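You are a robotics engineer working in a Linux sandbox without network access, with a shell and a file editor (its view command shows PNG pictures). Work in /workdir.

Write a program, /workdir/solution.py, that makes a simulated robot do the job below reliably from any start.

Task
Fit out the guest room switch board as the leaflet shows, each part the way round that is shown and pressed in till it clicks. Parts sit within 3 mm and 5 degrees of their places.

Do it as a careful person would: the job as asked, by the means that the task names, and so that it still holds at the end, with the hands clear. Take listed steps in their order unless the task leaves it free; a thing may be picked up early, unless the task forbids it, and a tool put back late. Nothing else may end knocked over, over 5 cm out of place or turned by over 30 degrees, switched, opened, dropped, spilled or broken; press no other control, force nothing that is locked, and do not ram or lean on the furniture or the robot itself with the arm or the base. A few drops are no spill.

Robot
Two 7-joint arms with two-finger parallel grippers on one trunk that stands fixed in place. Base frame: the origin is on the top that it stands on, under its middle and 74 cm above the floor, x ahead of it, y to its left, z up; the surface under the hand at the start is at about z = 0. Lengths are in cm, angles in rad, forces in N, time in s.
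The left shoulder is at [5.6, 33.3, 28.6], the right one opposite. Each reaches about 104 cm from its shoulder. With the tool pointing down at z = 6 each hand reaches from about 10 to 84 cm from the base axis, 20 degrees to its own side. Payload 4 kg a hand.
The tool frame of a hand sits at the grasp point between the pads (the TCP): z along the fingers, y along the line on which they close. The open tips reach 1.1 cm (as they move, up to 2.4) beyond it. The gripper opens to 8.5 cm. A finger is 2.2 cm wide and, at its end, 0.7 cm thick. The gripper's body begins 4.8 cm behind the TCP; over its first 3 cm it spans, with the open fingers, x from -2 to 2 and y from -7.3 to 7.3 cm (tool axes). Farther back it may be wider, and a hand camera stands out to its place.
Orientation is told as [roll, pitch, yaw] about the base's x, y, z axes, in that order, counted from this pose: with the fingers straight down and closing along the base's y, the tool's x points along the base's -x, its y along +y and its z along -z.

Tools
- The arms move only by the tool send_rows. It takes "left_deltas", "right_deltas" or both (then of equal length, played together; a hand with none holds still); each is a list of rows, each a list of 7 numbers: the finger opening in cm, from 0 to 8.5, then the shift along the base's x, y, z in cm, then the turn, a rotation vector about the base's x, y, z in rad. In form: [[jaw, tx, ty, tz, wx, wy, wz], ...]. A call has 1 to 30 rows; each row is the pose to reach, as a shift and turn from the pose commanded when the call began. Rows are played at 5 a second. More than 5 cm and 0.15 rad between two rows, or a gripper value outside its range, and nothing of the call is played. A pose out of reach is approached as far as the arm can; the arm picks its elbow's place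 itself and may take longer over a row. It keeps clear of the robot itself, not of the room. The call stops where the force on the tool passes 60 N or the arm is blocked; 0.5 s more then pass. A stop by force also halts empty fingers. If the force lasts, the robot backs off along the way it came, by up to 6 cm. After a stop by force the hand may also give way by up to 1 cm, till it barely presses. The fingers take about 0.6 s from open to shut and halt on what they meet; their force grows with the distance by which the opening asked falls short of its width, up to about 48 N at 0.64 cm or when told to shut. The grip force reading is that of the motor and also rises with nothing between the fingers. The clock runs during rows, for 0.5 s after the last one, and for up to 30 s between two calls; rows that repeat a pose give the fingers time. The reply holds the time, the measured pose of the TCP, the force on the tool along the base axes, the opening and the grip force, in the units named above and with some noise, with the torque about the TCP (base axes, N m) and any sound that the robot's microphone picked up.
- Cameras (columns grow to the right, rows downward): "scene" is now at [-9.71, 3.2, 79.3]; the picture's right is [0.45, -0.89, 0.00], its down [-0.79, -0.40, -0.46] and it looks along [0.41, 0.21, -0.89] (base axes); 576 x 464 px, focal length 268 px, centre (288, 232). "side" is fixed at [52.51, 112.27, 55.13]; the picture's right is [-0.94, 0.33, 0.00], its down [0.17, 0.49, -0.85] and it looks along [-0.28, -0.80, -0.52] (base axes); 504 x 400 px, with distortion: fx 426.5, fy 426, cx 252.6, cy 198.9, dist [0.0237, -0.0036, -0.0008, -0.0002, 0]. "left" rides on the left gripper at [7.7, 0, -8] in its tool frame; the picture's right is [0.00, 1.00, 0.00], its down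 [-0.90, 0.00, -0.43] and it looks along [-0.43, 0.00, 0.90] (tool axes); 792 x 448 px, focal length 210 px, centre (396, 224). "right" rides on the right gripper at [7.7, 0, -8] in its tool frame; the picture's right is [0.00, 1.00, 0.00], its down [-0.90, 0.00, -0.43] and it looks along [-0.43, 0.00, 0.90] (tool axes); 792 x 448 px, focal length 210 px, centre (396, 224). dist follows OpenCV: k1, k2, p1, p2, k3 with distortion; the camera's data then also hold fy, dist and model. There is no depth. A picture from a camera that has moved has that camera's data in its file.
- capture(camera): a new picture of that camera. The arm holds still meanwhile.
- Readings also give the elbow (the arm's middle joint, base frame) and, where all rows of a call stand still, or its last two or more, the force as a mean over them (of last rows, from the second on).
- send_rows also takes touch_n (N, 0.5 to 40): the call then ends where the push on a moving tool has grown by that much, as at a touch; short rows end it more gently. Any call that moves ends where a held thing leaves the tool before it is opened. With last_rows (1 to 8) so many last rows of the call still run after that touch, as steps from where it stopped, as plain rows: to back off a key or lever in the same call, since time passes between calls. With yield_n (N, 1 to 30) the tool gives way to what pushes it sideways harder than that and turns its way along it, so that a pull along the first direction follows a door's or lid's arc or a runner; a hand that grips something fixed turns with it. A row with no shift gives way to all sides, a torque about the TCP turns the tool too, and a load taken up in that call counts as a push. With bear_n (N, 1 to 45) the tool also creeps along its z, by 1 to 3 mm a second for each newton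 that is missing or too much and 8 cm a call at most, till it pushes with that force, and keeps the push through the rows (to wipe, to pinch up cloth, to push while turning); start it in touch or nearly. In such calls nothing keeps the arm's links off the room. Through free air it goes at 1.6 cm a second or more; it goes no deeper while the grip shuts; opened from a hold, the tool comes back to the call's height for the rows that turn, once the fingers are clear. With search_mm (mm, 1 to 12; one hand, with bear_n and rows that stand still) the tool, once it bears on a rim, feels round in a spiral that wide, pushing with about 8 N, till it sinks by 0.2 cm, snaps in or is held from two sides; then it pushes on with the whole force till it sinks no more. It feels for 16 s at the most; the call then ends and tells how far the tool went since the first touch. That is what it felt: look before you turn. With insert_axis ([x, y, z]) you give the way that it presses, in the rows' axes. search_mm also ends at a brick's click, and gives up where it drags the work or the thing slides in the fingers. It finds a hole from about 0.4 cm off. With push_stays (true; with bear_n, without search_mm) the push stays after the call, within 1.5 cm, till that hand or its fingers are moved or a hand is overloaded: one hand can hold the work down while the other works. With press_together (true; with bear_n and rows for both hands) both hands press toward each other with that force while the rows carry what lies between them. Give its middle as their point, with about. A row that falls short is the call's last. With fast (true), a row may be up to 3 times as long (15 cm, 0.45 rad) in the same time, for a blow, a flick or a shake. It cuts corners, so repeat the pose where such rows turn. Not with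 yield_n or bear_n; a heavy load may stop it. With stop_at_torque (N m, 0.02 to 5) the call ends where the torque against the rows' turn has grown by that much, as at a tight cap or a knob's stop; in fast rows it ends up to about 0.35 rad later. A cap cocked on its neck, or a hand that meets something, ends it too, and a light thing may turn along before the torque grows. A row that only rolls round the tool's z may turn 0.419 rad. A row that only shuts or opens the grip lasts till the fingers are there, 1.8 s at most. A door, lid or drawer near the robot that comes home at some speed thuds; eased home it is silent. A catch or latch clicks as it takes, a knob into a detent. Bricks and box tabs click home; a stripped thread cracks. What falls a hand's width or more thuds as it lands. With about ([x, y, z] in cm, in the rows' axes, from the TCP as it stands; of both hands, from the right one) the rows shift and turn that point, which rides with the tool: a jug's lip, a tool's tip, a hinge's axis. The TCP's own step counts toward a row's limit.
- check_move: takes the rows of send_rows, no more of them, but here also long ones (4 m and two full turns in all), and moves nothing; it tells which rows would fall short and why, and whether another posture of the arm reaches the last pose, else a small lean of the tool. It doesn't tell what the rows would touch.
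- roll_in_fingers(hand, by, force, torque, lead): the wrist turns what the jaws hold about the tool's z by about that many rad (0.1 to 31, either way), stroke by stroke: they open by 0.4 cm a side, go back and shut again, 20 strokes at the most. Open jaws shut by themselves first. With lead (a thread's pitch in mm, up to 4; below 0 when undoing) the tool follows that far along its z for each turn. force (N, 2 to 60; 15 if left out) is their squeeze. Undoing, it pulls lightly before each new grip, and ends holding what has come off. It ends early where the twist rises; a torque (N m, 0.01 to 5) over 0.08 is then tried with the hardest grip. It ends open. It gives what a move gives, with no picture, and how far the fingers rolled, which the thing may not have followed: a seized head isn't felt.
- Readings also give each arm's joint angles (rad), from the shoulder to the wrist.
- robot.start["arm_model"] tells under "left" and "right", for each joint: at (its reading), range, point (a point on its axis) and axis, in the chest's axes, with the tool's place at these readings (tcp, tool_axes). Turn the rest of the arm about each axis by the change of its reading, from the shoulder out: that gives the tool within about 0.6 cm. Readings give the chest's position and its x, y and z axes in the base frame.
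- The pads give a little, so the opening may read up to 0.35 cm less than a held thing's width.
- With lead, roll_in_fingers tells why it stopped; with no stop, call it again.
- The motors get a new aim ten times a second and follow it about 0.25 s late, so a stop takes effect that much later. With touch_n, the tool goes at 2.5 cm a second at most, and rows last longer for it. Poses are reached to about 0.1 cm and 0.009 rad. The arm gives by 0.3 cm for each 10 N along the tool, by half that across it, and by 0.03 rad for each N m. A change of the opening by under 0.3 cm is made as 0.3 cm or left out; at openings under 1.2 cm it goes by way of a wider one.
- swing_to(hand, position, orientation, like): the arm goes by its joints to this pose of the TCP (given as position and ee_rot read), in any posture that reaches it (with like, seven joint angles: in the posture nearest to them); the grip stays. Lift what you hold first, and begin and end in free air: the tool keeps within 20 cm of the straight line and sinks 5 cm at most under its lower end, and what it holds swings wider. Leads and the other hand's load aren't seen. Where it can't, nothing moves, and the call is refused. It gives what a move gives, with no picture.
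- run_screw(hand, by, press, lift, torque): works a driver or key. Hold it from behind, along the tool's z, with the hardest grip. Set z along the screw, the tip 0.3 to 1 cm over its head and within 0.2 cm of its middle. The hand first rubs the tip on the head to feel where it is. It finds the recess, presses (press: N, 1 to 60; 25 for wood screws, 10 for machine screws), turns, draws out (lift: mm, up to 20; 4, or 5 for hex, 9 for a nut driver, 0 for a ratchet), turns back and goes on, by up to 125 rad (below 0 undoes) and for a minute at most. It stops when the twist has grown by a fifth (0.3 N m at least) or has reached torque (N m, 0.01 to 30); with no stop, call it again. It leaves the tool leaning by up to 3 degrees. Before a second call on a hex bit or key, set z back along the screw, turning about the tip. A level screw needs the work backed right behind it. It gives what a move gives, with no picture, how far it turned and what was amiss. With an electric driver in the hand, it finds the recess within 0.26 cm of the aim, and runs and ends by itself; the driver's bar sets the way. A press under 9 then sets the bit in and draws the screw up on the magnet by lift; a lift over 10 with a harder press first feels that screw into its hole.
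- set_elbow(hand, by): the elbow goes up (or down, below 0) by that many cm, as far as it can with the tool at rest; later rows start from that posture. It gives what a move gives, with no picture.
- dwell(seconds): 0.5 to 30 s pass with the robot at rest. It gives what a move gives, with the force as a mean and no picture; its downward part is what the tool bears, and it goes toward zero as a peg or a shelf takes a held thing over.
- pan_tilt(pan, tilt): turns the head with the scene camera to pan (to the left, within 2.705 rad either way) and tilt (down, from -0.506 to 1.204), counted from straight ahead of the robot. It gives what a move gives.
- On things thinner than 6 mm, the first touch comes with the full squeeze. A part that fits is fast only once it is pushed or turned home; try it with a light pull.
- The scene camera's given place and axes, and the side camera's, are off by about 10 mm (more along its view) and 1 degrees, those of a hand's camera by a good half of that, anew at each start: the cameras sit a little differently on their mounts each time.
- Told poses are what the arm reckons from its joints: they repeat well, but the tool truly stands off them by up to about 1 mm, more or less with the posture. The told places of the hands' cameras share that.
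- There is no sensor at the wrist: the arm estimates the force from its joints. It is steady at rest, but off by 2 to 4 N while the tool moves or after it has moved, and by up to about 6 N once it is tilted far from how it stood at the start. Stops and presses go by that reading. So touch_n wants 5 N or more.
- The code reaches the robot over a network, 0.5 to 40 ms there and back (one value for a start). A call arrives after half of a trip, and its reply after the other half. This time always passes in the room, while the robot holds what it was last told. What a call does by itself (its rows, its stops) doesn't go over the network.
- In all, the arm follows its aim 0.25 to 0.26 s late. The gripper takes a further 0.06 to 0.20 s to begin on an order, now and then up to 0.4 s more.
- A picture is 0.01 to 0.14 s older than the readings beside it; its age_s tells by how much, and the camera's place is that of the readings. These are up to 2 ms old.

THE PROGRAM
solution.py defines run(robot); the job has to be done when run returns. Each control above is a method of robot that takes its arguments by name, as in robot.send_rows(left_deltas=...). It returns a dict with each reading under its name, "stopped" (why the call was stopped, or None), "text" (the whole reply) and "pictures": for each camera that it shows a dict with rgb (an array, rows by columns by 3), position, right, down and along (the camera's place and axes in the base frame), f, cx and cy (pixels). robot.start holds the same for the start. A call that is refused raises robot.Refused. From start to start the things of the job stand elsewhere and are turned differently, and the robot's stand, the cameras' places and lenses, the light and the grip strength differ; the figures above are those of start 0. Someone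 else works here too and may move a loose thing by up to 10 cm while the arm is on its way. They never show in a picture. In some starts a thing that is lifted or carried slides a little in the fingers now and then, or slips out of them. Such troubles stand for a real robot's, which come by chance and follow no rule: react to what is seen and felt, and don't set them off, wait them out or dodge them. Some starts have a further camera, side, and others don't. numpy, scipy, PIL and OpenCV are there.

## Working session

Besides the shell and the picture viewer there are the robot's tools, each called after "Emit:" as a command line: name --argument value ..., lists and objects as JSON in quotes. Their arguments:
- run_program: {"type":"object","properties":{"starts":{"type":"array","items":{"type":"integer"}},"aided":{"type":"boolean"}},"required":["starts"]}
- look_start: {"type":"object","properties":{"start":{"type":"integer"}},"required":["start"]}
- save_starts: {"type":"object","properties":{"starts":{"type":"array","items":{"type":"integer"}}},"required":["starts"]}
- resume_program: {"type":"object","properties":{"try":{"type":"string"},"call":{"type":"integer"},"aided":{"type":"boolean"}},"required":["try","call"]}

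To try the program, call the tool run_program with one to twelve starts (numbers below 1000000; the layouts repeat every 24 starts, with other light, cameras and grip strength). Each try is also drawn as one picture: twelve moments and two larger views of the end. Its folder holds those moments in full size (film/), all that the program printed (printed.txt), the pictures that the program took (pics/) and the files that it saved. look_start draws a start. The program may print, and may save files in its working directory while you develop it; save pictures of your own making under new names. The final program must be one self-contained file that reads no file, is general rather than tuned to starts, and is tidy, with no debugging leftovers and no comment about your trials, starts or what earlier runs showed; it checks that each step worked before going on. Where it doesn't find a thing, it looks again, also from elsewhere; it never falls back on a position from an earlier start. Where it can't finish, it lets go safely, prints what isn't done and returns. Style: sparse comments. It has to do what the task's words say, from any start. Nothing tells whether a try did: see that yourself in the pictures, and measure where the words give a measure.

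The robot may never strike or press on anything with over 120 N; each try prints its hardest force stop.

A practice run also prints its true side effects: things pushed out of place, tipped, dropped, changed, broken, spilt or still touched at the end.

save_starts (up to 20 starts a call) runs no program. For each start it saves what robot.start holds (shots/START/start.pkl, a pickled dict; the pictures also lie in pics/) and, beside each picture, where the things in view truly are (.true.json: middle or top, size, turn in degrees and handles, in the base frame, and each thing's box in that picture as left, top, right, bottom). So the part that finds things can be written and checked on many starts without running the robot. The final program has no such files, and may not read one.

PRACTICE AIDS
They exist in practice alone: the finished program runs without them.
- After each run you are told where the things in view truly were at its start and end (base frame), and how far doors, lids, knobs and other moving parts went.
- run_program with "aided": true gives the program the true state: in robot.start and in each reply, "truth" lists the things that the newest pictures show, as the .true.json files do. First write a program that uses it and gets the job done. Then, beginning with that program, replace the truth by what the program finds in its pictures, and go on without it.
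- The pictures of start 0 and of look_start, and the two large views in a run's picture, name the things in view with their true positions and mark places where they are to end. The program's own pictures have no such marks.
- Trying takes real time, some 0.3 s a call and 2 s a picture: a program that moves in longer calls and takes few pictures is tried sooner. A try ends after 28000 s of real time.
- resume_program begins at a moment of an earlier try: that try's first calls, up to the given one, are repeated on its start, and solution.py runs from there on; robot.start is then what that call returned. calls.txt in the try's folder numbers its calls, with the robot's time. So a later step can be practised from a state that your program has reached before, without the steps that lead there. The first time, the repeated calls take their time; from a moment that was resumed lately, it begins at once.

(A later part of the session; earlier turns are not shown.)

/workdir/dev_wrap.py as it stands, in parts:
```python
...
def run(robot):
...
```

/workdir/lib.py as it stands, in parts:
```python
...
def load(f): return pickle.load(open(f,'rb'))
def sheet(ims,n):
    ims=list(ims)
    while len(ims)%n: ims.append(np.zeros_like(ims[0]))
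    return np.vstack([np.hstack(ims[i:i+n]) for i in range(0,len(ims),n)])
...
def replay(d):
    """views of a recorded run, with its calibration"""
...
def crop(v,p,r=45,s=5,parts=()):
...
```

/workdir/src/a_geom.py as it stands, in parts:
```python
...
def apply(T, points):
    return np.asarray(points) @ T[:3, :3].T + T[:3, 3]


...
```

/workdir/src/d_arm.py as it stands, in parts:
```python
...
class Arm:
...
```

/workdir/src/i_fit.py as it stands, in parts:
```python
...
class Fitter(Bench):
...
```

```bash
cd /workdir && cat src/i_fit.py; cat dev_wrap.py lib.py rep.py mk.sh ed.py
```

```text
# ---------------------------------------------------------------- the job

# How far over its seat a part stands when it has missed the way in, and from where on it is surely in.
ENTRIES = {'carrier': (0.9, 0.72), 'lens': (0.55, 0.35), 'knob': (0.85, 0.55), 'frame': (1.0, 0.6),
           **dict.fromkeys(MODULAR, (SHOULDER, 1.2))}
PROBES = [(0, 0), (0.15, 0), (-0.15, 0), (0, 0.13), (0, -0.13), (0.3, 0), (-0.3, 0),
          *grid((0.17, -0.17), (0.13, -0.13))]
LIGHT, FIRM = 12, 46


class Missing(Trouble):
    """A part is nowhere to be found."""


class Fitter(Bench):
    def __init__(self, robot):
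        super().__init__(robot)
        self.steps = [(kind, pose([i * PITCH, row * ROW, -SHOULDER])) for kind, i, row in MODULES]
        for kind, host, z in (('carrier', 'fuse holder', 1.9), ('lens', 'neon', 2.8), ('knob', 'regulator', 2.8)):
            self.steps.append((kind, shifted(dict(self.steps)[host], z * Z)))
        self.steps.append(('frame', np.eye(4)))
        self.planner, self.last_seen = None, {}

    @property
    def wanted(self):
        return Counter(kind for kind, _ in self.steps)

    def survey(self):
        self.find_board()
        self.find_leaflet(self.calibrate())
        self.planner = Planner(self.room, self.arms)
        views = self.sweep()
        self.find_leaflet(views)
        self.take_stock(views)
        LOG('stock', dict(self.wanted - self.room.stock()), dict(self.room.stock() - self.wanted))  #DEV

    def work(self):
        self.survey()
        while self.steps:
            kind, seat = self.steps[0]
            self.fit_one(kind, self.room.board @ seat)
            self.steps.pop(0)
            self.press_loosened()

    def fit_one(self, kind, seat):
        for _ in range(18):
            try:
                if self.attempt(kind, seat):
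                    self.room.fitted.append(Part(kind, seat))
                    return
            except Missing:
                raise
            except Trouble as trouble:
                print(f'{kind}: {trouble}')
                LOG('TROUBLE', kind, trouble)  #DEV
                self.let_go()
        raise Trouble(f'the {kind} could not be fitted')

    def attempt(self, kind, seat):
        """Take a part of this kind to its seat, or else a step nearer to it."""
        stock = self.room.stock()
        if not stock[kind] or kind in self.last_seen and kind in self.wanted - stock:
            self.search(kind)
        plan = self.choose(kind, seat)
        arm, part = plan.arm, plan.part
        LOG('PLAN', part.kind, arm.side, 'direct' if plan.direct else plan.goal[:2, 3], 'cost', plan.cost, 'at', part.middle, 'tilt', np.degrees(np.arccos(-np.clip([(part.T @ plan.hold)[2, 2], (plan.goal @ plan.hold)[2, 2]], -1, 1))).round(), 'jaw', plan.jaw)  #DEV
        if not self.approach(plan):
            return False
        self.grasp(plan)
        if not plan.direct:
            self.set_down(arm, plan.goal)
            return False
        clicks = self.rig.clicks
        self.insert(arm, plan.goal)
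        if self.rig.clicks > clicks and self.lies_flush(arm, part) or self.press(part):
            self.room.loose.remove(part)
            return True
        self.forget(part)
        raise Trouble('it did not click home')

    # Finding parts

    def take_stock(self, views, lost=None):
        before = list(self.room.loose)
        take_stock(views, self.room, self.wanted, lost)
        self.last_seen.update({p.kind: p.middle for p in before if p not in self.room.loose})
        for p in before: p in self.room.loose or LOG('  gone', p.kind, p.middle)  #DEV
        for p in self.room.loose: p in before or len(views) > 5 and not before or LOG('  new', p.kind, p.middle, p.T[2, :3], p.quality)  #DEV

    def forget(self, part):
        self.room.loose.remove(part)
        self.last_seen[part.kind] = part.middle

    def search(self, kind):
        """Look for a part where it was last seen, at doubtful things, on the board and then everywhere."""
        room, count = self.room, self.room.stock()[kind]
        doubtful = sorted((p for p in room.loose if p.kind in room.stock() - self.wanted), key=lambda p: p.quality)
        places = [self.last_seen.pop(kind)] if kind in self.last_seen else []
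        places += [p.middle for p in doubtful[:4]] + list(apply(room.board, [-6 * X, 6 * X]))
        nooks = [self.left.shoulder * [1, 1, 0] + 12 * bearing(angle) for angle in (-1.8, -0.6, 0.6, 1.8)] + [9 * X]
        for where in places + [1.0, -1.0] + nooks:
            LOG('search', kind, where)  #DEV
            if np.isscalar(where):
                self.take_stock(self.sweep(where), kind)
            else:
                room.loose = [p for p in room.loose if p not in doubtful or norm(p.middle - where) > 4]
                self.take_stock(self.look_round(where, 28 if kind == 'frame' else 20), kind)
            if room.stock()[kind] > count:
                return
        if not room.stock()[kind]:
            raise Missing(f'the {kind} is nowhere in sight')

    # Taking and leaving parts

    def choose(self, kind, seat):
        """A plan for a part of this kind, or for a neighbour that is in its way."""
        parts = [p for p in self.room.loose if p.kind == kind]
        plan = self.planner.plan([p for p in parts if p.raised], seat)
        plan = self.planner.plan(parts, seat) if plan is NO_PLAN else plan
        for other in sorted(self.room.loose, key=lambda p: norm(p.middle - parts[0].middle))[1:]:
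            if plan is NO_PLAN and box_distance(parts[0].middle, other.T, other.shape.corners) < 5:
                plan = self.planner.moving(other, self.room.board @ dict(self.steps).get(other.kind, seat))
        if plan is NO_PLAN:
            self.forget(parts[0])
            raise Trouble('there is no way to take hold of it')
        return plan

    def reach(self, arm, start, end, jaw=None):
        try:
            self.go(arm, start, jaw, [end])
        except OutOfReach:
            self.planner.failed.append((arm, end))
            raise

    def approach(self, plan):
        """Go near the part and see that it is still there, as it was taken to be."""
        arm, part, expected = plan.arm, plan.part, plan.part.T
        T = expected @ plan.hold
        self.reach(arm, way_in(T)[0], T, plan.jaw)
        view = arm.look()
        self.take_stock([view])
        if part not in self.room.loose:
            return False
        others = [p for p in self.room.loose if p is not part]
        if part.kind == 'frame':
            seen = Part(part.kind, part.T)
            seen.T, seen.quality = fit([view], part.shape, part.T, ON_TABLE, (6, 4, 3, 2, 1.5))
        else:
            patches = [Patch(view, part.middle, others, part.raised)]
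            seen = settle(*read_marks(settle(part.kind, part.T, patches), patches, self.wanted), patches)
            rival = None if part.raised else identify([view], part.middle, self.wanted, others, False)
            if rival and rival.gain > 1.25 * seen.gain and rival.quality > seen.quality - 0.1:
                seen = rival
        LOG('  hover', difference(seen.T, expected), 'q', seen.quality, seen.kind if seen.kind != part.kind else '')  #DEV
        if seen.quality < 0.38:
            self.planner.failed.append((arm, T))
            self.forget(part)
            return False
        if seen.kind != part.kind:
            self.room.loose = others + [seen]
            return False
        part.T, part.quality = seen.T, seen.quality
        return norm(difference(part.T, expected) * [1, 1, 1, 3, 3, 3]) < 0.6

    def grasp(self, plan):
        arm, part = plan.arm, plan.part
        T = part.T @ plan.hold
        arm.follow(way_in(T)[1:], step=1, touch_n=LIGHT)
        if norm(difference(arm.tool, T)[:3]) > 0.3:
            self.planner.failed.append((arm, T))
            raise Trouble('the fingers met something on the way down')
        arm.send([T], 0)
        if abs(arm.opening - plan.width) > 0.35:
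            LOG('  opening', arm.opening, plan.width)  #DEV
            self.planner.failed.append((arm, T))
            raise Trouble('the fingers did not close on it')
        view = arm.look()
        sideways = unit(np.cross(T[:3, 1], Z))
        nominal = view.tool @ inv(plan.hold)
        nominal = shifted(nominal, Z * (part.middle - apply(nominal, part.shape.middle))[2])
        seen, agreement = fit([view], part.shape, nominal, np.r_[sideways, 0, 0, 0][None])
        arm.take(part, inv(view.tool) @ (seen if agreement > 0.45 else nominal))
        LOG('  grasped', 'op', arm.opening - plan.width, 'off', difference(arm.held, inv(plan.hold))[:3], 'ag', agreement)  #DEV
        self.room.loose.remove(part)
        arm.move([shifted(T, 2.5 * Z)], step=1)

    def check_hold(self, arm):
        """Allow for a part that has slid in the fingers. Gives how far it has turned in them."""
        if arm.opening < 0.4:
            raise Trouble('it slipped out of the fingers')
        view, shape = arm.look(), arm.part.shape
        T = view.tool @ arm.held
        x, y, z = view.tool[:3, :3].T
        sunk = [shifted(T, -depth * Z) for depth in (0, 0.35)]
        moved = [nudged(S, np.r_[side * x, angle * y]) for S in sunk for side, angle in grid((-0.4, 0, 0.4), (-0.15, 0, 0.15))]
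        best, agreement = T, fit([view], shape, T, ANY_WAY, (1.5,), doubt=(0.01, 0.003))[1]
        first = agreement  #DEV
        for guesses, freedom in ((sunk, ANY_WAY[2:3]), (moved, np.block([[x, 0 * x], [z, 0 * z], [0 * y, y]]))):
            seen, score = max((fit([view], shape, G, freedom) for G in guesses), key=lambda result: result[1])
            if score > max(agreement + 0.17, 0.5):
                best, agreement = seen, score
        LOG('  inhand', difference(best, T), 'ag', first, agreement, score)  #DEV
        arm.held = inv(view.tool) @ best
        return norm(difference(best, T)[3:])

    def set_down(self, arm, T):
        part, tool = arm.part, T @ inv(arm.held)
        self.reach(arm, shifted(tool, 3 * Z), tool)
        self.check_hold(arm)
        tool = shifted(tool, (T - tool @ arm.held)[:3, 3])
        for _ in range(3):
            if arm.follow([shifted(tool, -0.05 * Z)], step=0.5, touch_n=8) and arm.tool[2, 3] < tool[2, 3] + 0.4:
                break
        LOG('  set down', difference(arm.tool, tool)[:3], arm.reading('ft_force'))  #DEV
        part.T = T
        self.room.loose.append(part)
        arm.release(1.2)

    def let_go(self):
        """Put back what a hand holds, note where it has lost something, and lift the hands clear."""
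        for arm in self.arms:
            if arm.part and arm.opening > 0.4:
                with suppress(Trouble):
                    self.set_down(arm, arm.part.T)
                    continue
            if arm.part and arm.opening > 0.4:
                arm.follow([shifted(arm.goal, -arm.goal[2, 3] * Z)], step=1, touch_n=8)
            if arm.part:
                place = apply(arm.tool @ arm.held, arm.part.shape.middle)
                self.last_seen[arm.part.kind] = np.r_[place[:2], 2.5]
            if arm not in self.parked:
                arm.release(1.2 if arm.jaw == 0 else 0)

    # Pressing parts home

    def push(self, homes, start, limit):
        """Press down in small steps till the click, or till the force passes limit(height over home)."""
        clicks = self.rig.clicks
        for arm, home in homes.items():
            arm.move([shifted(home, start * Z)], step=1)
        rest = {arm: arm.force for arm in homes}
        for _ in range(24 * len(homes)):
            arm = min(homes, key=lambda a: a.force - rest[a])
            force, (dx, dy, height) = arm.force - rest[arm], difference(arm.tool, homes[arm])[:3]
            _S.setdefault('tr', []).append(f'{height:.2f}/{force:.0f}')  #DEV
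            if self.rig.clicks > clicks or force > limit(height) or height < -0.8 or arm.goal[2, 3] < arm.tool[2, 3] - 4.5:
                break
            step = np.clip((limit(height) + 5 - force) / 35, 0.15, 0.45)
            if arm.send([shifted(arm.goal, [-0.6 * dx, -0.6 * dy, -step])], pressing=True)['stopped']:
                break
        height = max(arm.tool[2, 3] - home[2, 3] for arm, home in homes.items())
        LOG('  push', self.rig.clicks > clicks, *_S.pop('tr'), 'side', np.array([dx, dy]), arm.reading('ft_force')[:2])  #DEV
        for arm in homes:
            arm.ease_off()
        return height

    def insert(self, arm, seat):
        """Feel the held part into its place, push it in and let go of it."""
        part, clicks = arm.part, self.rig.clicks
        rim, inside = ENTRIES[part.kind]
        firm = LIGHT if part.kind == 'frame' else FIRM
        home = seat @ inv(arm.held)
        self.reach(arm, shifted(home, (rim + 1.7) * Z), home)
        for along, across in PROBES:
            if part.kind != 'frame' and self.check_hold(arm) > 0.1:
                self.planner.failed.append((arm, home))
                raise Trouble('it has turned in the fingers')
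            home = seat @ inv(arm.held)
            home = shifted(home, along * unit(np.cross(home[:3, 1], Z)) + across * home[:3, 1])
            if part.kind == 'frame':
                self.shake_down(arm, home, seat)
            height = self.push({arm: home}, rim + 0.5, lambda h: LIGHT if h > inside else firm)
            if arm.opening < 0.4:
                raise Trouble('it slipped out of the fingers')
            if self.rig.clicks > clicks or height < inside:
                part.T = seat
                self.room.loose.append(part)
                return arm.release(0.8)
            arm.move([shifted(home, (rim + 0.9) * Z)])
        self.planner.failed.append((arm, home))
        if part.kind in ROUND:
            upside_down = pose(2 * part.shape.middle, turn(np.pi * Y))
            part.T, arm.held = part.T @ upside_down, arm.held @ upside_down
        raise Trouble('it does not go in')

    def shake_down(self, arm, home, seat):
        """Sway the frame a little, so that its sagging far end drops over the modules."""
        outward = unit((seat - home)[:3, 3] * [1, 1, 0])
        arm.move([nudged(home, np.r_[0.2 * outward + 1.2 * Z, yaw * Z]) for yaw in (0, 0.015, 0.015, -0.015, -0.015, 0)], step=0.7)

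    def lies_flush(self, arm, part):
        T, agreement = fit([arm.look()], part.shape, part.T, ANY_WAY[2:3])
        LOG('  seated', T[2, 3] - part.T[2, 3], agreement)  #DEV
        return T[2, 3] < part.T[2, 3] + 0.35 or agreement < 0.5

    def press(self, part):
        """Press a part that is in its place with the finger tips: the frame with a hand at each end."""
        if part.kind == 'frame':
            ends = sorted(grid((-12.1, 12.1), (0,), (0.86,)), key=lambda end: -apply(part.T, end)[1])
            jaw, limit = 0, 30
            homes = {arm: self.planner.pressing(arm, part, end, jaw, (-np.pi / 2, np.pi / 2))[1]
                     for arm, end in zip(self.arms, ends)}
        else:
            jaw, limit = 2.4 if part.kind in MODULAR else 0, FIRM
            yaws = np.arange(0, 6, np.pi / 4 if part.kind in ROUND else np.pi)
            _, home, arm = min(((*self.planner.pressing(arm, part, grip_box(part.kind)[1] * Z, jaw, yaws), arm)
                                for arm in self.arms), key=lambda option: option[0])
            homes = {arm: home}
        if any(home is None for home in homes.values()):
            return False
        for arm in sorted(homes, key=lambda a: a in self.parked):
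            self.go(arm, shifted(homes[arm], 3 * Z), jaw, [homes[arm]], alone=len(homes) == 1)
        clicks = self.rig.clicks
        height = self.push(homes, 1.8, lambda h: LIGHT if h > min(0.9, ENTRIES[part.kind][1] + 0.2) else limit)
        for arm in homes:
            arm.release(0)
        return self.rig.clicks > clicks or abs(height) < 0.25

    def press_loosened(self):
        """Press home again what has been heard to pop out."""
        for part in self.room.fitted[::-1]:
            if self.rig.pops > 0:
                clicks = self.rig.clicks
                with suppress(OutOfReach):
                    self.press(part)
                self.rig.pops -= self.rig.clicks - clicks
        self.rig.pops = 0


def run(robot):
    fitter = Fitter(robot)
    try:
        fitter.work()
    except Trouble as trouble:
        print(f'Stopped: {trouble}. Not fitted: {", ".join(kind for kind, _ in fitter.steps)}.')
        with suppress(Trouble):
            fitter.let_go()
    fitter.look_round(fitter.room.board[:3, 3])  #DEV
    for arm in fitter.arms if fitter.room else ():
        with suppress(Trouble):
            fitter.park(arm)

# ======== development wrapper
import pickle as _pk, time as _tm, traceback as _tb
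class _Rec:
    def __init__(s,r): s._r=r; s.start=r.start; s.Refused=r.Refused; s.log=[]; s.np=0
    def __getattr__(s,n):
        def f(**k):
            try: r=getattr(s._r,n)(**k)
            except s.Refused as e:
                LOG('REFUSED',n,str(e)[:200]); raise
            d={a:b for a,b in r.items() if a!='pictures'}
            d['pictures']={c:{a:b for a,b in p.items() if a!='rgb'} for c,p in r.get('pictures',{}).items()}
            s.log.append((n,k,d)); s.np+=n=='capture'
            if 'time' in r: _S['t']=r['time']
            if n!='capture':
                x=[l for l in r['text'].split('\n') if not l.startswith(('left_','right_','chest','head','time','every row','left joints','right joints','stops so far'))]
                if x: LOG('   <',n,' | '.join(x)[:330])
            return r
        return f
_S={'t':0,'t0':_tm.time()}
def LOG(*a):
    np.set_printoptions(precision=2,suppress=True,linewidth=200)
    with open('dev.txt','a') as f: print(f"[{len(_S['r'].log)} p{_S['r'].np} {_S['t']:.0f}s]",*[round(float(v),3) if isinstance(v,(float,np.floating)) else v for v in a],file=f)
_run=run
_init=Bench.__init__
def _i(s,*a): _S['b']=s; _init(s,*a)
Bench.__init__=_i
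def run(robot):
    r=_S['r']=_Rec(robot)
    try: _run(r)
    except Exception: LOG(_tb.format_exc()); print('CRASH',_tb.format_exc()[-400:])
    finally:
        b=_S.get('b')
        LOG('real',_tm.time()-_S['t0'],'cpu',_tm.process_time())
        st={a:v for a,v in r.start.items() if a!='pictures'}; st['pictures']={c:{a:v for a,v in p.items() if a!='rgb'} for c,p in r.start['pictures'].items()}
        _pk.dump(dict(start=st,log=r.log,cal={a.side:(a.mount,a.offset) for a in b.arms},board=b.room.board,leaflet=b.room.leaflet,next=b.room.next_leaflet,extra=_S.get('extra')),open('log.pkl','wb'))
import glob,pickle,types
for f in sorted(glob.glob('/workdir/src/*.py')): exec(compile(open(f).read(),f,'exec'))
np.set_printoptions(precision=3,suppress=True,linewidth=170)
def load(f): return pickle.load(open(f,'rb'))
def sheet(ims,n):
    ims=list(ims)
    while len(ims)%n: ims.append(np.zeros_like(ims[0]))
    return np.vstack([np.hstack(ims[i:i+n]) for i in range(0,len(ims),n)])
def fakerig(s): return Rig(types.SimpleNamespace(start=load(f'/workdir/shots/{s}/start.pkl')))
def replay(d):
    """views of a recorded run, with its calibration"""
    L=load(d+'/log.pkl'); fs=[f for f in sorted(glob.glob(d+'/pics/*.png'),key=lambda f:int(f.split('/')[-1].split('_')[0])) if '/000_' not in f]
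    b=Bench.__new__(Bench); Bench.__init__(b,types.SimpleNamespace(start=L['start']))
    for a in b.arms: a.mount,a.offset=L['cal'][a.side]
    b.room=Room(L['board'],L['leaflet'],[b.left.shoulder,b.right.shoulder])
    b.room.next_leaflet=L.get('next',pose(L['leaflet'][:3,3]+[-2,-73,0]))
    caps=[];rep=L['start'];truth=L['start'].get('truth')
    for n,k,r in L['log']:
        if 'left_position' in r: rep=r
        if n=='capture': caps.append((k['camera'],r,rep))
    def view(i):
        cam,r,rep=caps[i]; b.rig.reply=rep
        v=b.rig.view(cam,dict(r['pictures'][cam],rgb=cv2.imread(fs[i])[...,::-1])); v.truth=r.get('truth'); v.file=fs[i]; return v
    return b,view,len(caps),L
NAMES={'rocker switch':'rocker','neon indicator':'neon','grey fuse holder':'fuse holder','fan regulator':'regulator','blue chime switch':'chime','three-pin outlet':'outlet','black aerial outlet':'aerial','brown fan knob':'knob','red lens':'lens'}
def true_parts(L):
    D={}
    for T in [L['start'].get('truth')]+[r.get('truth') for n,k,r in L['log']]:
        for t in T or []: D[(t['name'],round(t['centre'][0]/2),round(t['centre'][1]/2))]=t
    out=[]
    for t in D.values():
        if t['name'] not in NAMES: print(t); continue
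        T=pose(t['centre'],turn(Z*np.radians(t['yaw']))@turn(-Y*np.radians(t['tilt'])))@pose([0,0,-t['size'][2]/2])
        if not any(norm(T[:3,3]-o[1][:3,3])<.5 for o in out): out.append((NAMES[t['name']],T))
    return out
SURV=sorted(glob.glob('/workdir/runs/00[78]_*'))
def plot_room(r,s=4):
    im=np.dstack([r.bare*90+0*r.clutter,r.bare*90+0*r.clutter,r.bare*90+np.clip(r.clutter*25,0,255)]).astype(np.uint8)
    im=cv2.resize(im,None,fx=s,fy=s,interpolation=cv2.INTER_NEAREST)[::-1,::-1].copy()
    def px(p): q=(np.asarray(p)-PLAN[0,0])[...,:2]+.5; return np.round(np.stack([im.shape[1]-q[...,1]*s,im.shape[0]-q[...,0]*s],-1)).astype(np.int32)
    for c in r.fixtures()+[apply(r.board,BOARD.hulls[0])]: cv2.polylines(im,[cv2.convexHull(px(c))],True,(255,200,0),1)
    for p in r.loose:
        for c in p.blocks: cv2.polylines(im,[cv2.convexHull(px(c))],True,(0,255,0) if p.T[2,2]>.99 else (0,255,255),1)
        cv2.putText(im,p.kind[:2],tuple(map(int,px(p.middle)+[6,0])),0,.4,(255,255,255))
    return im
_S={}
def LOG(*a): print(*a)
def crop(v,p,r=45,s=5,parts=()):
    u=np.round(v.project(p)).astype(int); im=np.pad(cv2.imread(v.file),((r,r),(r,r),(0,0)))
    u=np.clip(u,0,np.array(v.rgb.shape[1::-1]))
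    c=cv2.resize(im[u[1]:u[1]+2*r,u[0]:u[0]+2*r],None,fx=s,fy=s,interpolation=cv2.INTER_CUBIC)
    c=(255*(c/255)**.7).astype(np.uint8)
    for kind,T in parts:
        for q in v.project(apply(T,SHAPES[kind].edges_seen(apply(inv(T),v.eye))[0])):
            cv2.circle(c,tuple(map(int,np.round((q-u+r+.5)*s))),1,(0,255,0),-1)
    return c
def grasps(kind,pat='01*'):
    import re
    for f in sorted(glob.glob(f'/workdir/runs/{pat}/dev.txt')):
        k=None
        for l in open(f):
            m=re.search(r'PLAN (.*?) (left|right) (.*) cost .* at \[(.*?)\]',l)
            if m: k=m[1]; at=np.array(m[4].split(),float); direct=m[3]=='direct'
            if 'grasped' in l and k==kind: yield f[:-8],int(re.search(r' p(\d+)',l)[1]),at,direct
import sys,glob,re
from collections import Counter
for f in sorted(glob.glob(f'/workdir/runs/{sys.argv[1]}*/dev.txt')):
    L=open(f).read().split('\n'); c=lambda k:sum(k in l for l in L)
    print('==',f.split('/')[-2],L[-2][:20],'snaps',c('heard: snap'),'plans',c('PLAN'),'setdown',c('set down'),'detour',c('detour'),'search',c('search'))
    n=0
    for l in L:
        m=re.search(r'inhand \[(.*?)\]',l)
        if any(k in l for k in ('TROUBLE','Error','push False','pop','thud','its limit','blocked','REFUSED','DROP')) or 'stock' in l and '{} {}' not in l or m and any(float(x) for x in m[1].split()):
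            n+=1
            if n<=int((sys.argv[2:] or [9])[0]): print('  ',re.sub(r' +',' ',l)[:150])
#!/bin/bash
cd /workdir; cat src/*.py "$@" dev_wrap.py > solution.py; python3 -m py_compile solution.py
def sub(f,*pairs):
    s=open('/workdir/src/'+f).read()
    for a,b in zip(pairs[::2],pairs[1::2]):
        assert s.count(a)==1,(f,a,s.count(a)); s=s.replace(a,b)
    open('/workdir/src/'+f,'w').write(s)
```

```bash
cd /workdir && for s in 26 27 39 4; do echo == $s; awk '/PLAN carrier/{f=1} f' runs/016_start$s/dev.txt | sed 's/  */ /g' | cut -c1-190 | head -70 | grep -v '< check_move' ; done | head -150
```

```text
== 26
[485 p90 603s] PLAN carrier left [39. -2.] cost 4.558 at [ 47.08 -10.15 0.73] tilt [42. 48.] jaw 4.54
[488 p91 607s] hover [ 0.08 0.01 0. -0. -0. 0.01] q 0.963 
[491 p92 614s] grasped op 0.06 off [-0.01 0. 0.04] ag 0.684
[495 p92 623s] < set_elbow left hand out of reach, approached as far as the arm can: row 1
[496 p93 623s] inhand [ 0.07 0.12 0.07 0.07 -0.04 0. ] ag 0.658 1.0 1.0
[497 p93 625s] set down [-0. -0.01 -0.03] [1.3 0.6 3.1]
[499 p93 628s] PLAN carrier right direct cost 0.556 at [39. -2. 1.07] tilt [0. 0.] jaw 4.54
[505 p94 638s] hover [-0.07 -0.06 0. 0. 0. -0.01] q 0.91 
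[508 p95 642s] grasped op 0.06 off [ 0.01 -0. 0.03] ag 0.796
[512 p96 647s] inhand [-0. -0.19 -0.62 0.06 0. -0. ] ag 0.074 0.964 0.964
[525 p96 657s] < send_rows stopped in row 1 (right hand): the arm was blocked; the commanded pose is now the measured one
[525 p96 657s] push False 1.39/0 0.95/-1 0.65/2 0.65/8 0.65/14 0.65/19 0.64/23 0.61/29 0.51/33 0.47/36 0.40/41 0.35/43 side [0. 0.32] [2.3 0.9]
[536 p96 666s] push False 1.73/0 1.28/-0 0.81/0 0.47/-2 -0.07/0 -0.52/0 -0.89/-1 side [-0.06 0.06] [2.5 1.9]
[537 p96 667s] TROUBLE carrier it did not click home
[539 p96 670s] search carrier [26.42 31.83 4.97]
[551 p99 690s] new carrier [26.42 30.55 5.61] [1. 0.03 0.06] 0.787
[551 p99 690s] PLAN carrier right [12. 16.] cost 4.854 at [26.42 30.55 5.61] tilt [42. 45.] jaw 4.54
[554 p100 698s] hover [ 0.07 -0.13 0. -0. 0. 0.02] q 0.842 
[557 p101 703s] grasped op 0.06 off [-0.05 -0. 0.14] ag 0.789
[558 p101 704s] detour
[562 p102 716s] inhand [ 0.15 -0. -0.73 -0. -0. 0. ] ag 0.605 0.962 0.962
[563 p102 717s] set down [-0.03 0.02 -0.08] [-0.2 0.5 -1.1]
[565 p102 719s] PLAN carrier right direct cost 0.529 at [12. 16. 1.07] tilt [0. 0.] jaw 4.54
[568 p102 724s] < set_elbow right hand out of reach, approached as far as the arm can: row 1
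[569 p103 724s] gone carrier [12. 16. 1.07]
[569 p103 724s] new carrier [ 9.25 16.32 0.73] [-1. 0. 0.] 0.796
[569 p103 724s] PLAN carrier right [ 3. 17.] cost 4.626 at [ 9.25 16.32 0.73] tilt [42. 48.] jaw 4.54
[573 p103 736s] < set_elbow right hand out of reach, approached as far as the arm can: row 1
[574 p104 736s] hover [ 0.06 -0.11 0. 0. 0. -0.02] q 1.0 
[577 p105 743s] grasped op 0.06 off [-0.06 0. 0.03] ag 0.667
[578 p105 744s] detour
[582 p105 754s] < set_elbow right hand out of reach, approached as far as the arm can: row 1
[583 p106 754s] inhand [ 0.16 -0. 0.13 -0. -0.07 -0. ] ag 0.667 1.0 1.0
[584 p106 756s] set down [-0. -0.05 0.06] [3.2 0.3 1.4]
[586 p106 759s] PLAN carrier right direct cost 0.549 at [ 3. 17. 1.07] tilt [0. 0.] jaw 4.54
[586 p106 759s] detour
[590 p107 770s] hover [-0.13 -0.07 0. 0. 0. 0.02] q 0.962 
[593 p108 775s] grasped op 0.06 off [ 0.01 -0. -0.05] ag 0.907
[594 p108 776s] detour
[597 p109 782s] inhand [0. 0. 0. 0. 0. 0.] ag 0.981 0.981 0.926
[605 p109 788s] < send_rows heard: snap
[605 p109 788s] push True 1.33/0 0.95/-2 0.80/4 0.75/8 0.61/10 0.51/14 0.50/20 0.02/19 side [ 0.03 -0.01] [ 2.1 -7.9]
[609 p110 791s] seated 0.056 0.821
[609 p110 791s] PLAN lens left direct cost 0.503 at [42.68 7.71 0.56] tilt [0. 0.] jaw 2.886
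[614 p111 804s] hover [ 0.13 -0.22 0. 0. 0. -0.13] q 0.844 
[617 p112 807s] grasped op 0.114 off [ 0.07 -0. -0.01] ag 0.562
[621 p113 812s] inhand [ 0. 0.14 -0.03 0.56 -0. 0. ] ag 0.688 0.958 0.958
[621 p113 812s] TROUBLE lens it has turned in the fingers
[624 p114 815s] inhand [ 0.03 0.18 1.58 0.16 -0.03 0. ] ag 0.826 1.0 1.0
[625 p114 817s] < send_rows stopped in row 8 (left hand): the force on the tool changed by as much as was asked; the commanded pose now lies on the row's line, as far along as the tool got
[626 p114 818s] < send_rows stopped in row 2 (left hand): the force on the tool changed by as much as was asked; the commanded pose now lies on the row's line, as far along as the tool got
[627 p114 819s] < send_rows stopped in row 2 (left hand): the force on the tool changed by as much as was asked; the commanded pose now lies on the row's line, as far along as the tool got
[627 p114 819s] set down [0.1 0.12 1.91] [2.8 1.3 1.2]
[629 p114 822s] PLAN lens left direct cost 0.506 at [42.81 7.49 0.56] tilt [0. 0.] jaw 2.886
[633 p114 835s] < set_elbow left hand out of reach, approached as far as the arm can: row 1
[634 p115 835s] gone lens [42.81 7.49 0.56]
[634 p115 835s] new lens [42.67 7.01 0.56] [0. 0. 1.] 0.8
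[634 p115 835s] PLAN lens left direct cost 0.505 at [42.67 7.01 0.56] tilt [0. 0.] jaw 2.886
[637 p116 838s] hover [-0.02 -0.03 0. 0. 0. -0.1 ] q 0.8 
[640 p117 842s] grasped op 0.114 off [ 0.03 0. -0.05] ag 0.688
[644 p118 846s] inhand [ 0. 0.8 1.36 -0.03 0. -0. ] ag 0.562 0.923 0.923
[645 p118 847s] TROUBLE lens the arm fell short
[648 p118 852s] < send_rows stopped in row 2 (left hand): the force on the tool changed by as much as was asked; the commanded pose now lies on the row's line, as far along as the tool got
[650 p118 854s] search lens [42.56 6.92 2.5 ]
[660 p121 872s] new lens [42.54 6.68 0.56] [0. 0. 1.] 0.809
[660 p121 872s] PLAN lens left direct cost 0.51 at [42.54 6.68 0.56] tilt [0. 0.] jaw 2.886
[664 p122 881s] hover [ 0.01 0.04 0. 0. 0. -0.14] q 0.8 
[667 p123 885s] grasped op 0.114 off [ 0.03 -0. 0. ] ag 0.688
[671 p124 889s] inhand [ 0. 0.02 0.03 0.09 -0. 0. ] ag 0.625 0.875 0.875
[675 p124 892s] < send_rows heard: snap
== 27
[554 p106 752s] PLAN carrier left [38.93 48.47] cost 9.553 at [41.88 13.58 0.73] tilt [0. 0.] jaw 3.54
[557 p106 764s] < set_elbow left hand out of reach, approached as far as the arm can: row 1
[558 p107 764s] hover [ 0.09 0.04 0. -0. -0. 0. ] q 0.963 
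[561 p108 769s] grasped op 0.06 off [-0.02 0. -0.03] ag 0.933
[565 p109 774s] inhand [0. 0. 0. 0. 0. 0.] ag 0.956 0.956 1.0
[566 p109 776s] set down [ 0.07 -0. 0.03] [-0.7 -1.6 2.9]
[568 p109 779s] PLAN carrier left [38. 49.] cost 5.229 at [38. 49. 0.73] tilt [49. 41.] jaw 4.54
[571 p109 793s] < set_elbow left hand out of reach, approached as far as the arm can: row 1
[572 p110 793s] hover [ 0.06 -0.06 0. -0. 0. -0. ] q 0.927 
[575 p111 798s] grasped op 0.06 off [ 0.01 -0. 0.03] ag 0.607
[580 p112 806s] inhand [0. 0. 0. 0. 0. 0.] ag 0.893 0.893 0.931
[581 p112 808s] set down [0.03 0.02 0.01] [-1.2 -1.3 3. ]
[583 p112 811s] PLAN carrier left direct cost 1.176 at [38. 49. 1.07] tilt [21. 21.] jaw 4.54
[586 p113 812s] hover [0.11 0.08 0. 0. 0. 0.01] q 0.9 
[589 p114 817s] grasped op 0.06 off [-0.01 -0. -0.05] ag 0.982
[593 p115 821s] inhand [-0. -0.36 -0.19 -0.03 -0. 0. ] ag 0.821 1.0 1.0
[597 p115 824s] push False 1.43/0 1.00/-2 0.75/4 0.75/17 side [0.02 0.05] [0.4 0.1]
[600 p116 826s] inhand [0. 0. 0. 0. 0. 0.] ag 1.0 1.0 1.0
[608 p116 831s] push False 1.47/0 0.97/0 0.73/6 0.72/17 0.68/31 0.49/39 0.38/44 0.24/49 side [-0.02 -0.34] [ 2.1 -10.8]
[623 p116 850s] push False 1.74/0 1.24/-1 0.84/-2 0.42/-2 -0.04/-3 -0.46/-1 -0.92/-2 side [0.03 0.03] [0.2 0.2]
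[624 p116 851s] TROUBLE carrier it did not click home
[626 p116 853s] search carrier [26.38 36.79 4.97]
[636 p118 870s] < set_elbow right hand out of reach, approached as far as the arm can: row 1
[637 p119 870s] new carrier [26.35 35.45 5.55] [-1. 0.01 0.01] 0.723
[637 p119 870s] PLAN carrier right [16. 9.] cost 5.074 at [26.35 35.45 5.55] tilt [49. 40.] jaw 4.54
[641 p120 885s] hover [-0.03 0.06 0. 0. -0. 0. ] q 0.866 
[644 p121 889s] grasped op 0.06 off [ 0. 0. -0.04] ag 0.6
[645 p121 890s] detour
[648 p122 895s] inhand [ 0.85 -0.49 -0.48 0.1 0.18 -0. ] ag 0.655 0.862 0.862
[649 p122 897s] set down [-0.02 -0.05 -0.07] [-0.9 1.6 -1.1]
[651 p122 900s] PLAN carrier right direct cost 0.722 at [16. 9. 1.07] tilt [14. 14.] jaw 4.54
[651 p122 900s] detour
[654 p122 906s] < set_elbow right hand out of reach, approached as far as the arm can: row 1
[655 p123 906s] gone carrier [16. 9. 1.07]
[655 p123 906s] new carrier [12.85 10.39 0.72] [-1. 0. 0.] 0.707
[655 p123 906s] PLAN carrier right [15. 9.] cost 4.844 at [12.85 10.39 0.72] tilt [49. 41.] jaw 4.54
[655 p123 906s] detour
[660 p124 922s] hover [ 0.1 -0.01 0. 0. 0. -0.03] q 0.866 
[663 p125 927s] grasped op 0.06 off [-0.04 0. -0.01] ag 0.518
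[664 p125 928s] detour
[668 p125 939s] < set_elbow right hand out of reach, approached as far as the arm can: row 1
[669 p126 939s] inhand [0. 0. 0. 0. 0. 0.] ag 0.732 0.732 0.895
[670 p126 941s] set down [-0.03 0.04 -0.04] [ 2.5 -0.9 2.4]
[672 p126 943s] PLAN carrier right direct cost 0.724 at [15. 9. 1.07] tilt [14. 14.] jaw 4.54
[676 p126 952s] < set_elbow right hand out of reach, approached as far as the arm can: row 1
[677 p127 952s] hover [0.1 0.03 0. 0. 0. 0.03] q 0.828 
[680 p128 956s] grasped op 0.1 off [0.01 0. 0.01] ag 0.625
[684 p129 961s] inhand [ 0. 0.17 0.5 -0.04 0. 0. ] ag 0.542 0.938 0.938
[691 p129 967s] push False 1.47/0 1.24/4 1.20/7 1.15/10 1.13/11 1.05/12 1.05/12 side [0.03 0.12] [2. 2.1]
[694 p130 968s] inhand [0. 0. 0. 0. 0. 0.] ag 0.938 0.938 0.921
[698 p130 971s] push False 1.43/0 1.43/5 1.43/9 1.42/12 side [-0. 0.11] [-1.5 -2.4]
[701 p131 973s] inhand [0. 0. 0. 0. 0. 0.] ag 0.979 0.979 0.974
[707 p131 977s] push False 1.36/0 1.31/4 1.17/8 1.14/11 1.06/11 1.05/14 side [0.04 0.05] [ 0.9 -5.2]
[710 p132 979s] inhand [0. 0. 0. 0. 0. 0.] ag 0.875 0.875 0.938
[716 p132 983s] push False 1.43/0 1.32/5 1.22/7 1.18/10 1.16/12 1.14/14 side [-0.05 0.13] [-2.1 -0.3]
[719 p133 985s] inhand [0. 0. 0. 0. 0. 0.] ag 0.958 0.958 0.947
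[724 p133 988s] push False 1.45/0 1.45/4 1.45/8 1.44/11 1.44/12 side [-0.04 0.11] [-2.5 -4. ]
[727 p134 990s] inhand [0. 0. 0. 0. 0. 0.] ag 0.958 0.958 0.947
[732 p134 994s] push False 1.42/0 1.42/6 1.42/8 1.42/11 1.41/15 side [0.02 0.08] [-2.1 -4.8]
[735 p135 995s] inhand [0. 0. 0. 0. 0. 0.] ag 0.896 0.896 0.912
[741 p135 1000s] push False 1.35/0 1.25/5 1.19/9 1.18/11 1.06/12 1.05/16 side [ 0.06 -0.04] [ 0.1 -13.9]
[744 p136 1001s] inhand [ 0. -0.74 -0.38 -0.28 -0. 0. ] ag 0.771 1.0 1.0
[744 p136 1001s] TROUBLE carrier it has turned in the fingers
[747 p136 1006s] < set_elbow right hand out of reach, approached as far as the arm can: row 1
[748 p137 1006s] inhand [ 0.42 -0.23 -0.65 -0.09 -0.16 0. ] ag 0.316 1.0 1.0
[749 p137 1008s] set down [ 0.01 0.03 -0.04] [ 1.6 -0.4 2.6]
[751 p137 1010s] PLAN carrier right direct cost 1.097 at [15.1 9.03 1.07] tilt [14. 14.] jaw 4.54
[755 p137 1022s] < set_elbow right hand out of reach, approached as far as the arm can: row 1
[756 p138 1022s] gone carrier [15.1 9.03 1.07]
[756 p138 1022s] new carrier [16.04 8.93 0.73] [-1. 0. 0.] 0.915
== 39
[507 p96 662s] PLAN carrier right [38. 22.] cost 4.876 at [41.89 26.22 0.73] tilt [42. 48.] jaw 4.54
[512 p97 672s] hover [ 0.03 0.11 0. -0. 0. -0.02] q 1.0 
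[515 p98 679s] grasped op 0.06 off [-0.04 -0. 0.08] ag 0.921
[520 p99 687s] inhand [0. 0. 0. 0. 0. 0.] ag 0.868 0.868 1.0
[521 p99 689s] set down [-0.02 0.05 -0.04] [ 0. -2. -2.1]
[523 p99 692s] PLAN carrier left direct cost 0.751 at [38. 22. 1.07] tilt [14. 14.] jaw 4.54
[528 p100 701s] hover [ 0.01 -0.06 0. 0. 0. 0. ] q 0.863 
```

```bash
cd /workdir && cat > v1.py <<'E'
from lib import *
import sys
ims=[]
for d,ps in (('016_start26',(95,96,108,109)),('016_start27',(114,115,128,129))):
    b,view,n,L=replay('runs/'+d)
    for p in ps:
        v=view(p-1)
        c=crop(v,apply(v.tool,[0,0,2.2]),55,4)
        cv2.putText(c,f'{d[-2:]} p{p}',(5,20),0,.6,(0,0,255),2)
        ims.append(c)
cv2.imwrite('v/a.png',sheet(ims,4))
E
python3 v1.py
```

```text
(no output)
```

View /workdir/v/a.png

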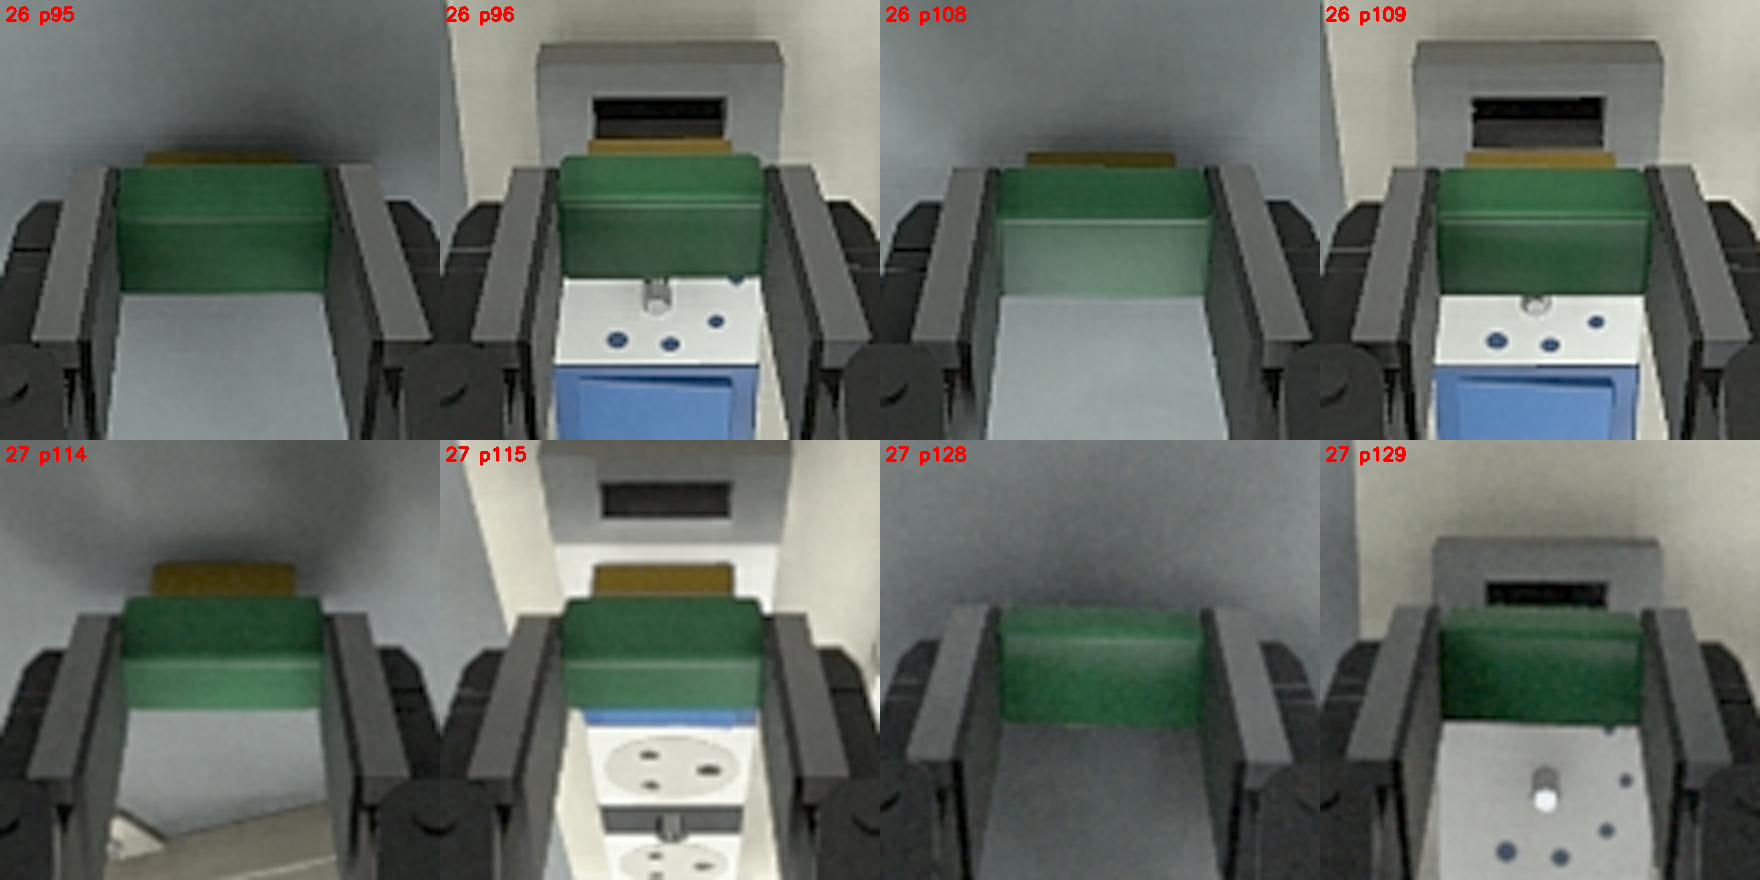

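```bash
cd /workdir && cp -r src /tmp/src_016 && cat > pb.py <<'E'
"""exact offline playback of a recorded run (needs the source that made it): play(dir) after patching hooks"""
import glob,pickle,sys,os
SRC=os.environ.get('SRC','/workdir/src')
for f in sorted(glob.glob(SRC+'/*.py')): exec(compile(open(f).read(),f,'exec'))
np.set_printoptions(precision=2,suppress=True,linewidth=170)
_S={}
def LOG(*a): pass
class End(BaseException): pass
class Fake:
    class Refused(Exception): pass
    def __init__(s,d):
        s.L=L=pickle.load(open(d+'/log.pkl','rb')); s.i=0; s.np=0
        s.fs=[f for f in sorted(glob.glob(d+'/pics/*.png'),key=lambda f:int(f.split('/')[-1].split('_')[0])) if '/000_' not in f]
        s.start=L['start']
        for c,p in s.start['pictures'].items(): p['rgb']=cv2.imread(f'{d}/pics/000_{c}.png')[...,::-1]
    def __getattr__(s,n):
        def f(**k):
            if s.i>=len(s.L['log']): raise End('end')
            m,kk,r=s.L['log'][s.i]; s.i+=1
            if m!=n or any(np.shape(k[a])!=np.shape(kk[a]) or not np.allclose(k[a],kk[a],atol=2e-2) for a in k if 'deltas' in a): raise End(f'diverged at {s.i} {m} {n}')
            if n=='capture':
                c=k['camera']; r=dict(r,pictures={c:dict(r['pictures'][c],rgb=cv2.imread(s.fs[s.np])[...,::-1])}); s.np+=1
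            return r
        return f
def play(d):
    r=_S['r']=Fake(d)
    try: run(r)
    except End as e: print(d,e)
E
cat > pb1.py <<'E'
from pb import *
import pb, builtins
d=sys.argv[1]; out=[]; rooms=[]
tk=Arm.take
def take(s,part,held): tk(s,part,held); out.append(('grasp',_S['r'].np,part.kind,held.copy(),part.T.copy()))
Arm.take=take
ch=Fitter.check_hold
def check(s,arm):
    if arm.opening>0.4: out.append(('check',_S['r'].np+1,arm.part.kind,arm.held.copy(),_S['r'].i))
    return ch(s,arm)
Fitter.check_hold=check
co=Fitter.choose
def choose(s,kind,seat):
    if kind not in ('rocker',): rooms.append((_S['r'].i,kind,seat,pickle.dumps(([(p.kind,p.T,p.quality) for p in s.room.loose],[(p.kind,p.T) for p in s.room.fitted],s.room.bare,s.room.clutter))))
    return co(s,kind,seat)
Fitter.choose=choose
pb.print=lambda *a:builtins.print(*a) if 'runs' in str(a[0]) else 0
play(d)
pickle.dump((out,rooms),open(d+'/holds.pkl','wb'))
E
ls runs/016_start26/pics | head -5; (time (ls -d runs/016_start*/ | sed 's,/$,,' | OMP_NUM_THREADS=1 xargs -P2 -n1 python3 pb1.py)) 2>&1 | tail -20
```

```text
000_left.json
000_left.png
000_right.json
000_right.png
000_scene.json
  File "/workdir/src/i_fit.py", line 43, in work
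    self.fit_one(kind, self.room.board @ seat)
    ~~~~~~~~~~~~^^^^^^^^^^^^^^^^^^^^^^^^^^^^^^
  File "/workdir/src/i_fit.py", line 50, in fit_one
    if self.attempt(kind, seat):
       ~~~~~~~~~~~~^^^^^^^^^^^^
  File "/workdir/src/i_fit.py", line 71, in attempt
    self.grasp(plan)
    ~~~~~~~~~~^^^^^^
  File "/workdir/src/i_fit.py", line 184, in grasp
    arm.take(part, inv(view.tool) @ (seen if agreement > 0.45 else nominal))
    ~~~~~~~~^^^^^^^^^^^^^^^^^^^^^^^^^^^^^^^^^^^^^^^^^^^^^^^^^^^^^^^^^^^^^^^^
  File "/workdir/pb1.py", line 5, in take
    def take(s,part,held): tk(s,part,held); out.append(('grasp',_S['r'].np,part.kind,held.copy(),part.T.copy()))
                                                                ^^
NameError: name '_S' is not defined

real	1m11.731s
user	2m7.786s
sys	0m2.081s
```

```bash
cd /workdir && sed -i 's/^import pb, builtins/import pb, builtins\nfrom pb import _S/' pb1.py && (time (ls -d runs/016_start*/ | sed 's,/$,,' | OMP_NUM_THREADS=1 xargs -P2 -n1 python3 pb1.py)) 2>&1 | tail -12
```

```text
real	5m48.364s
user	10m0.967s
sys	0m2.034s
```

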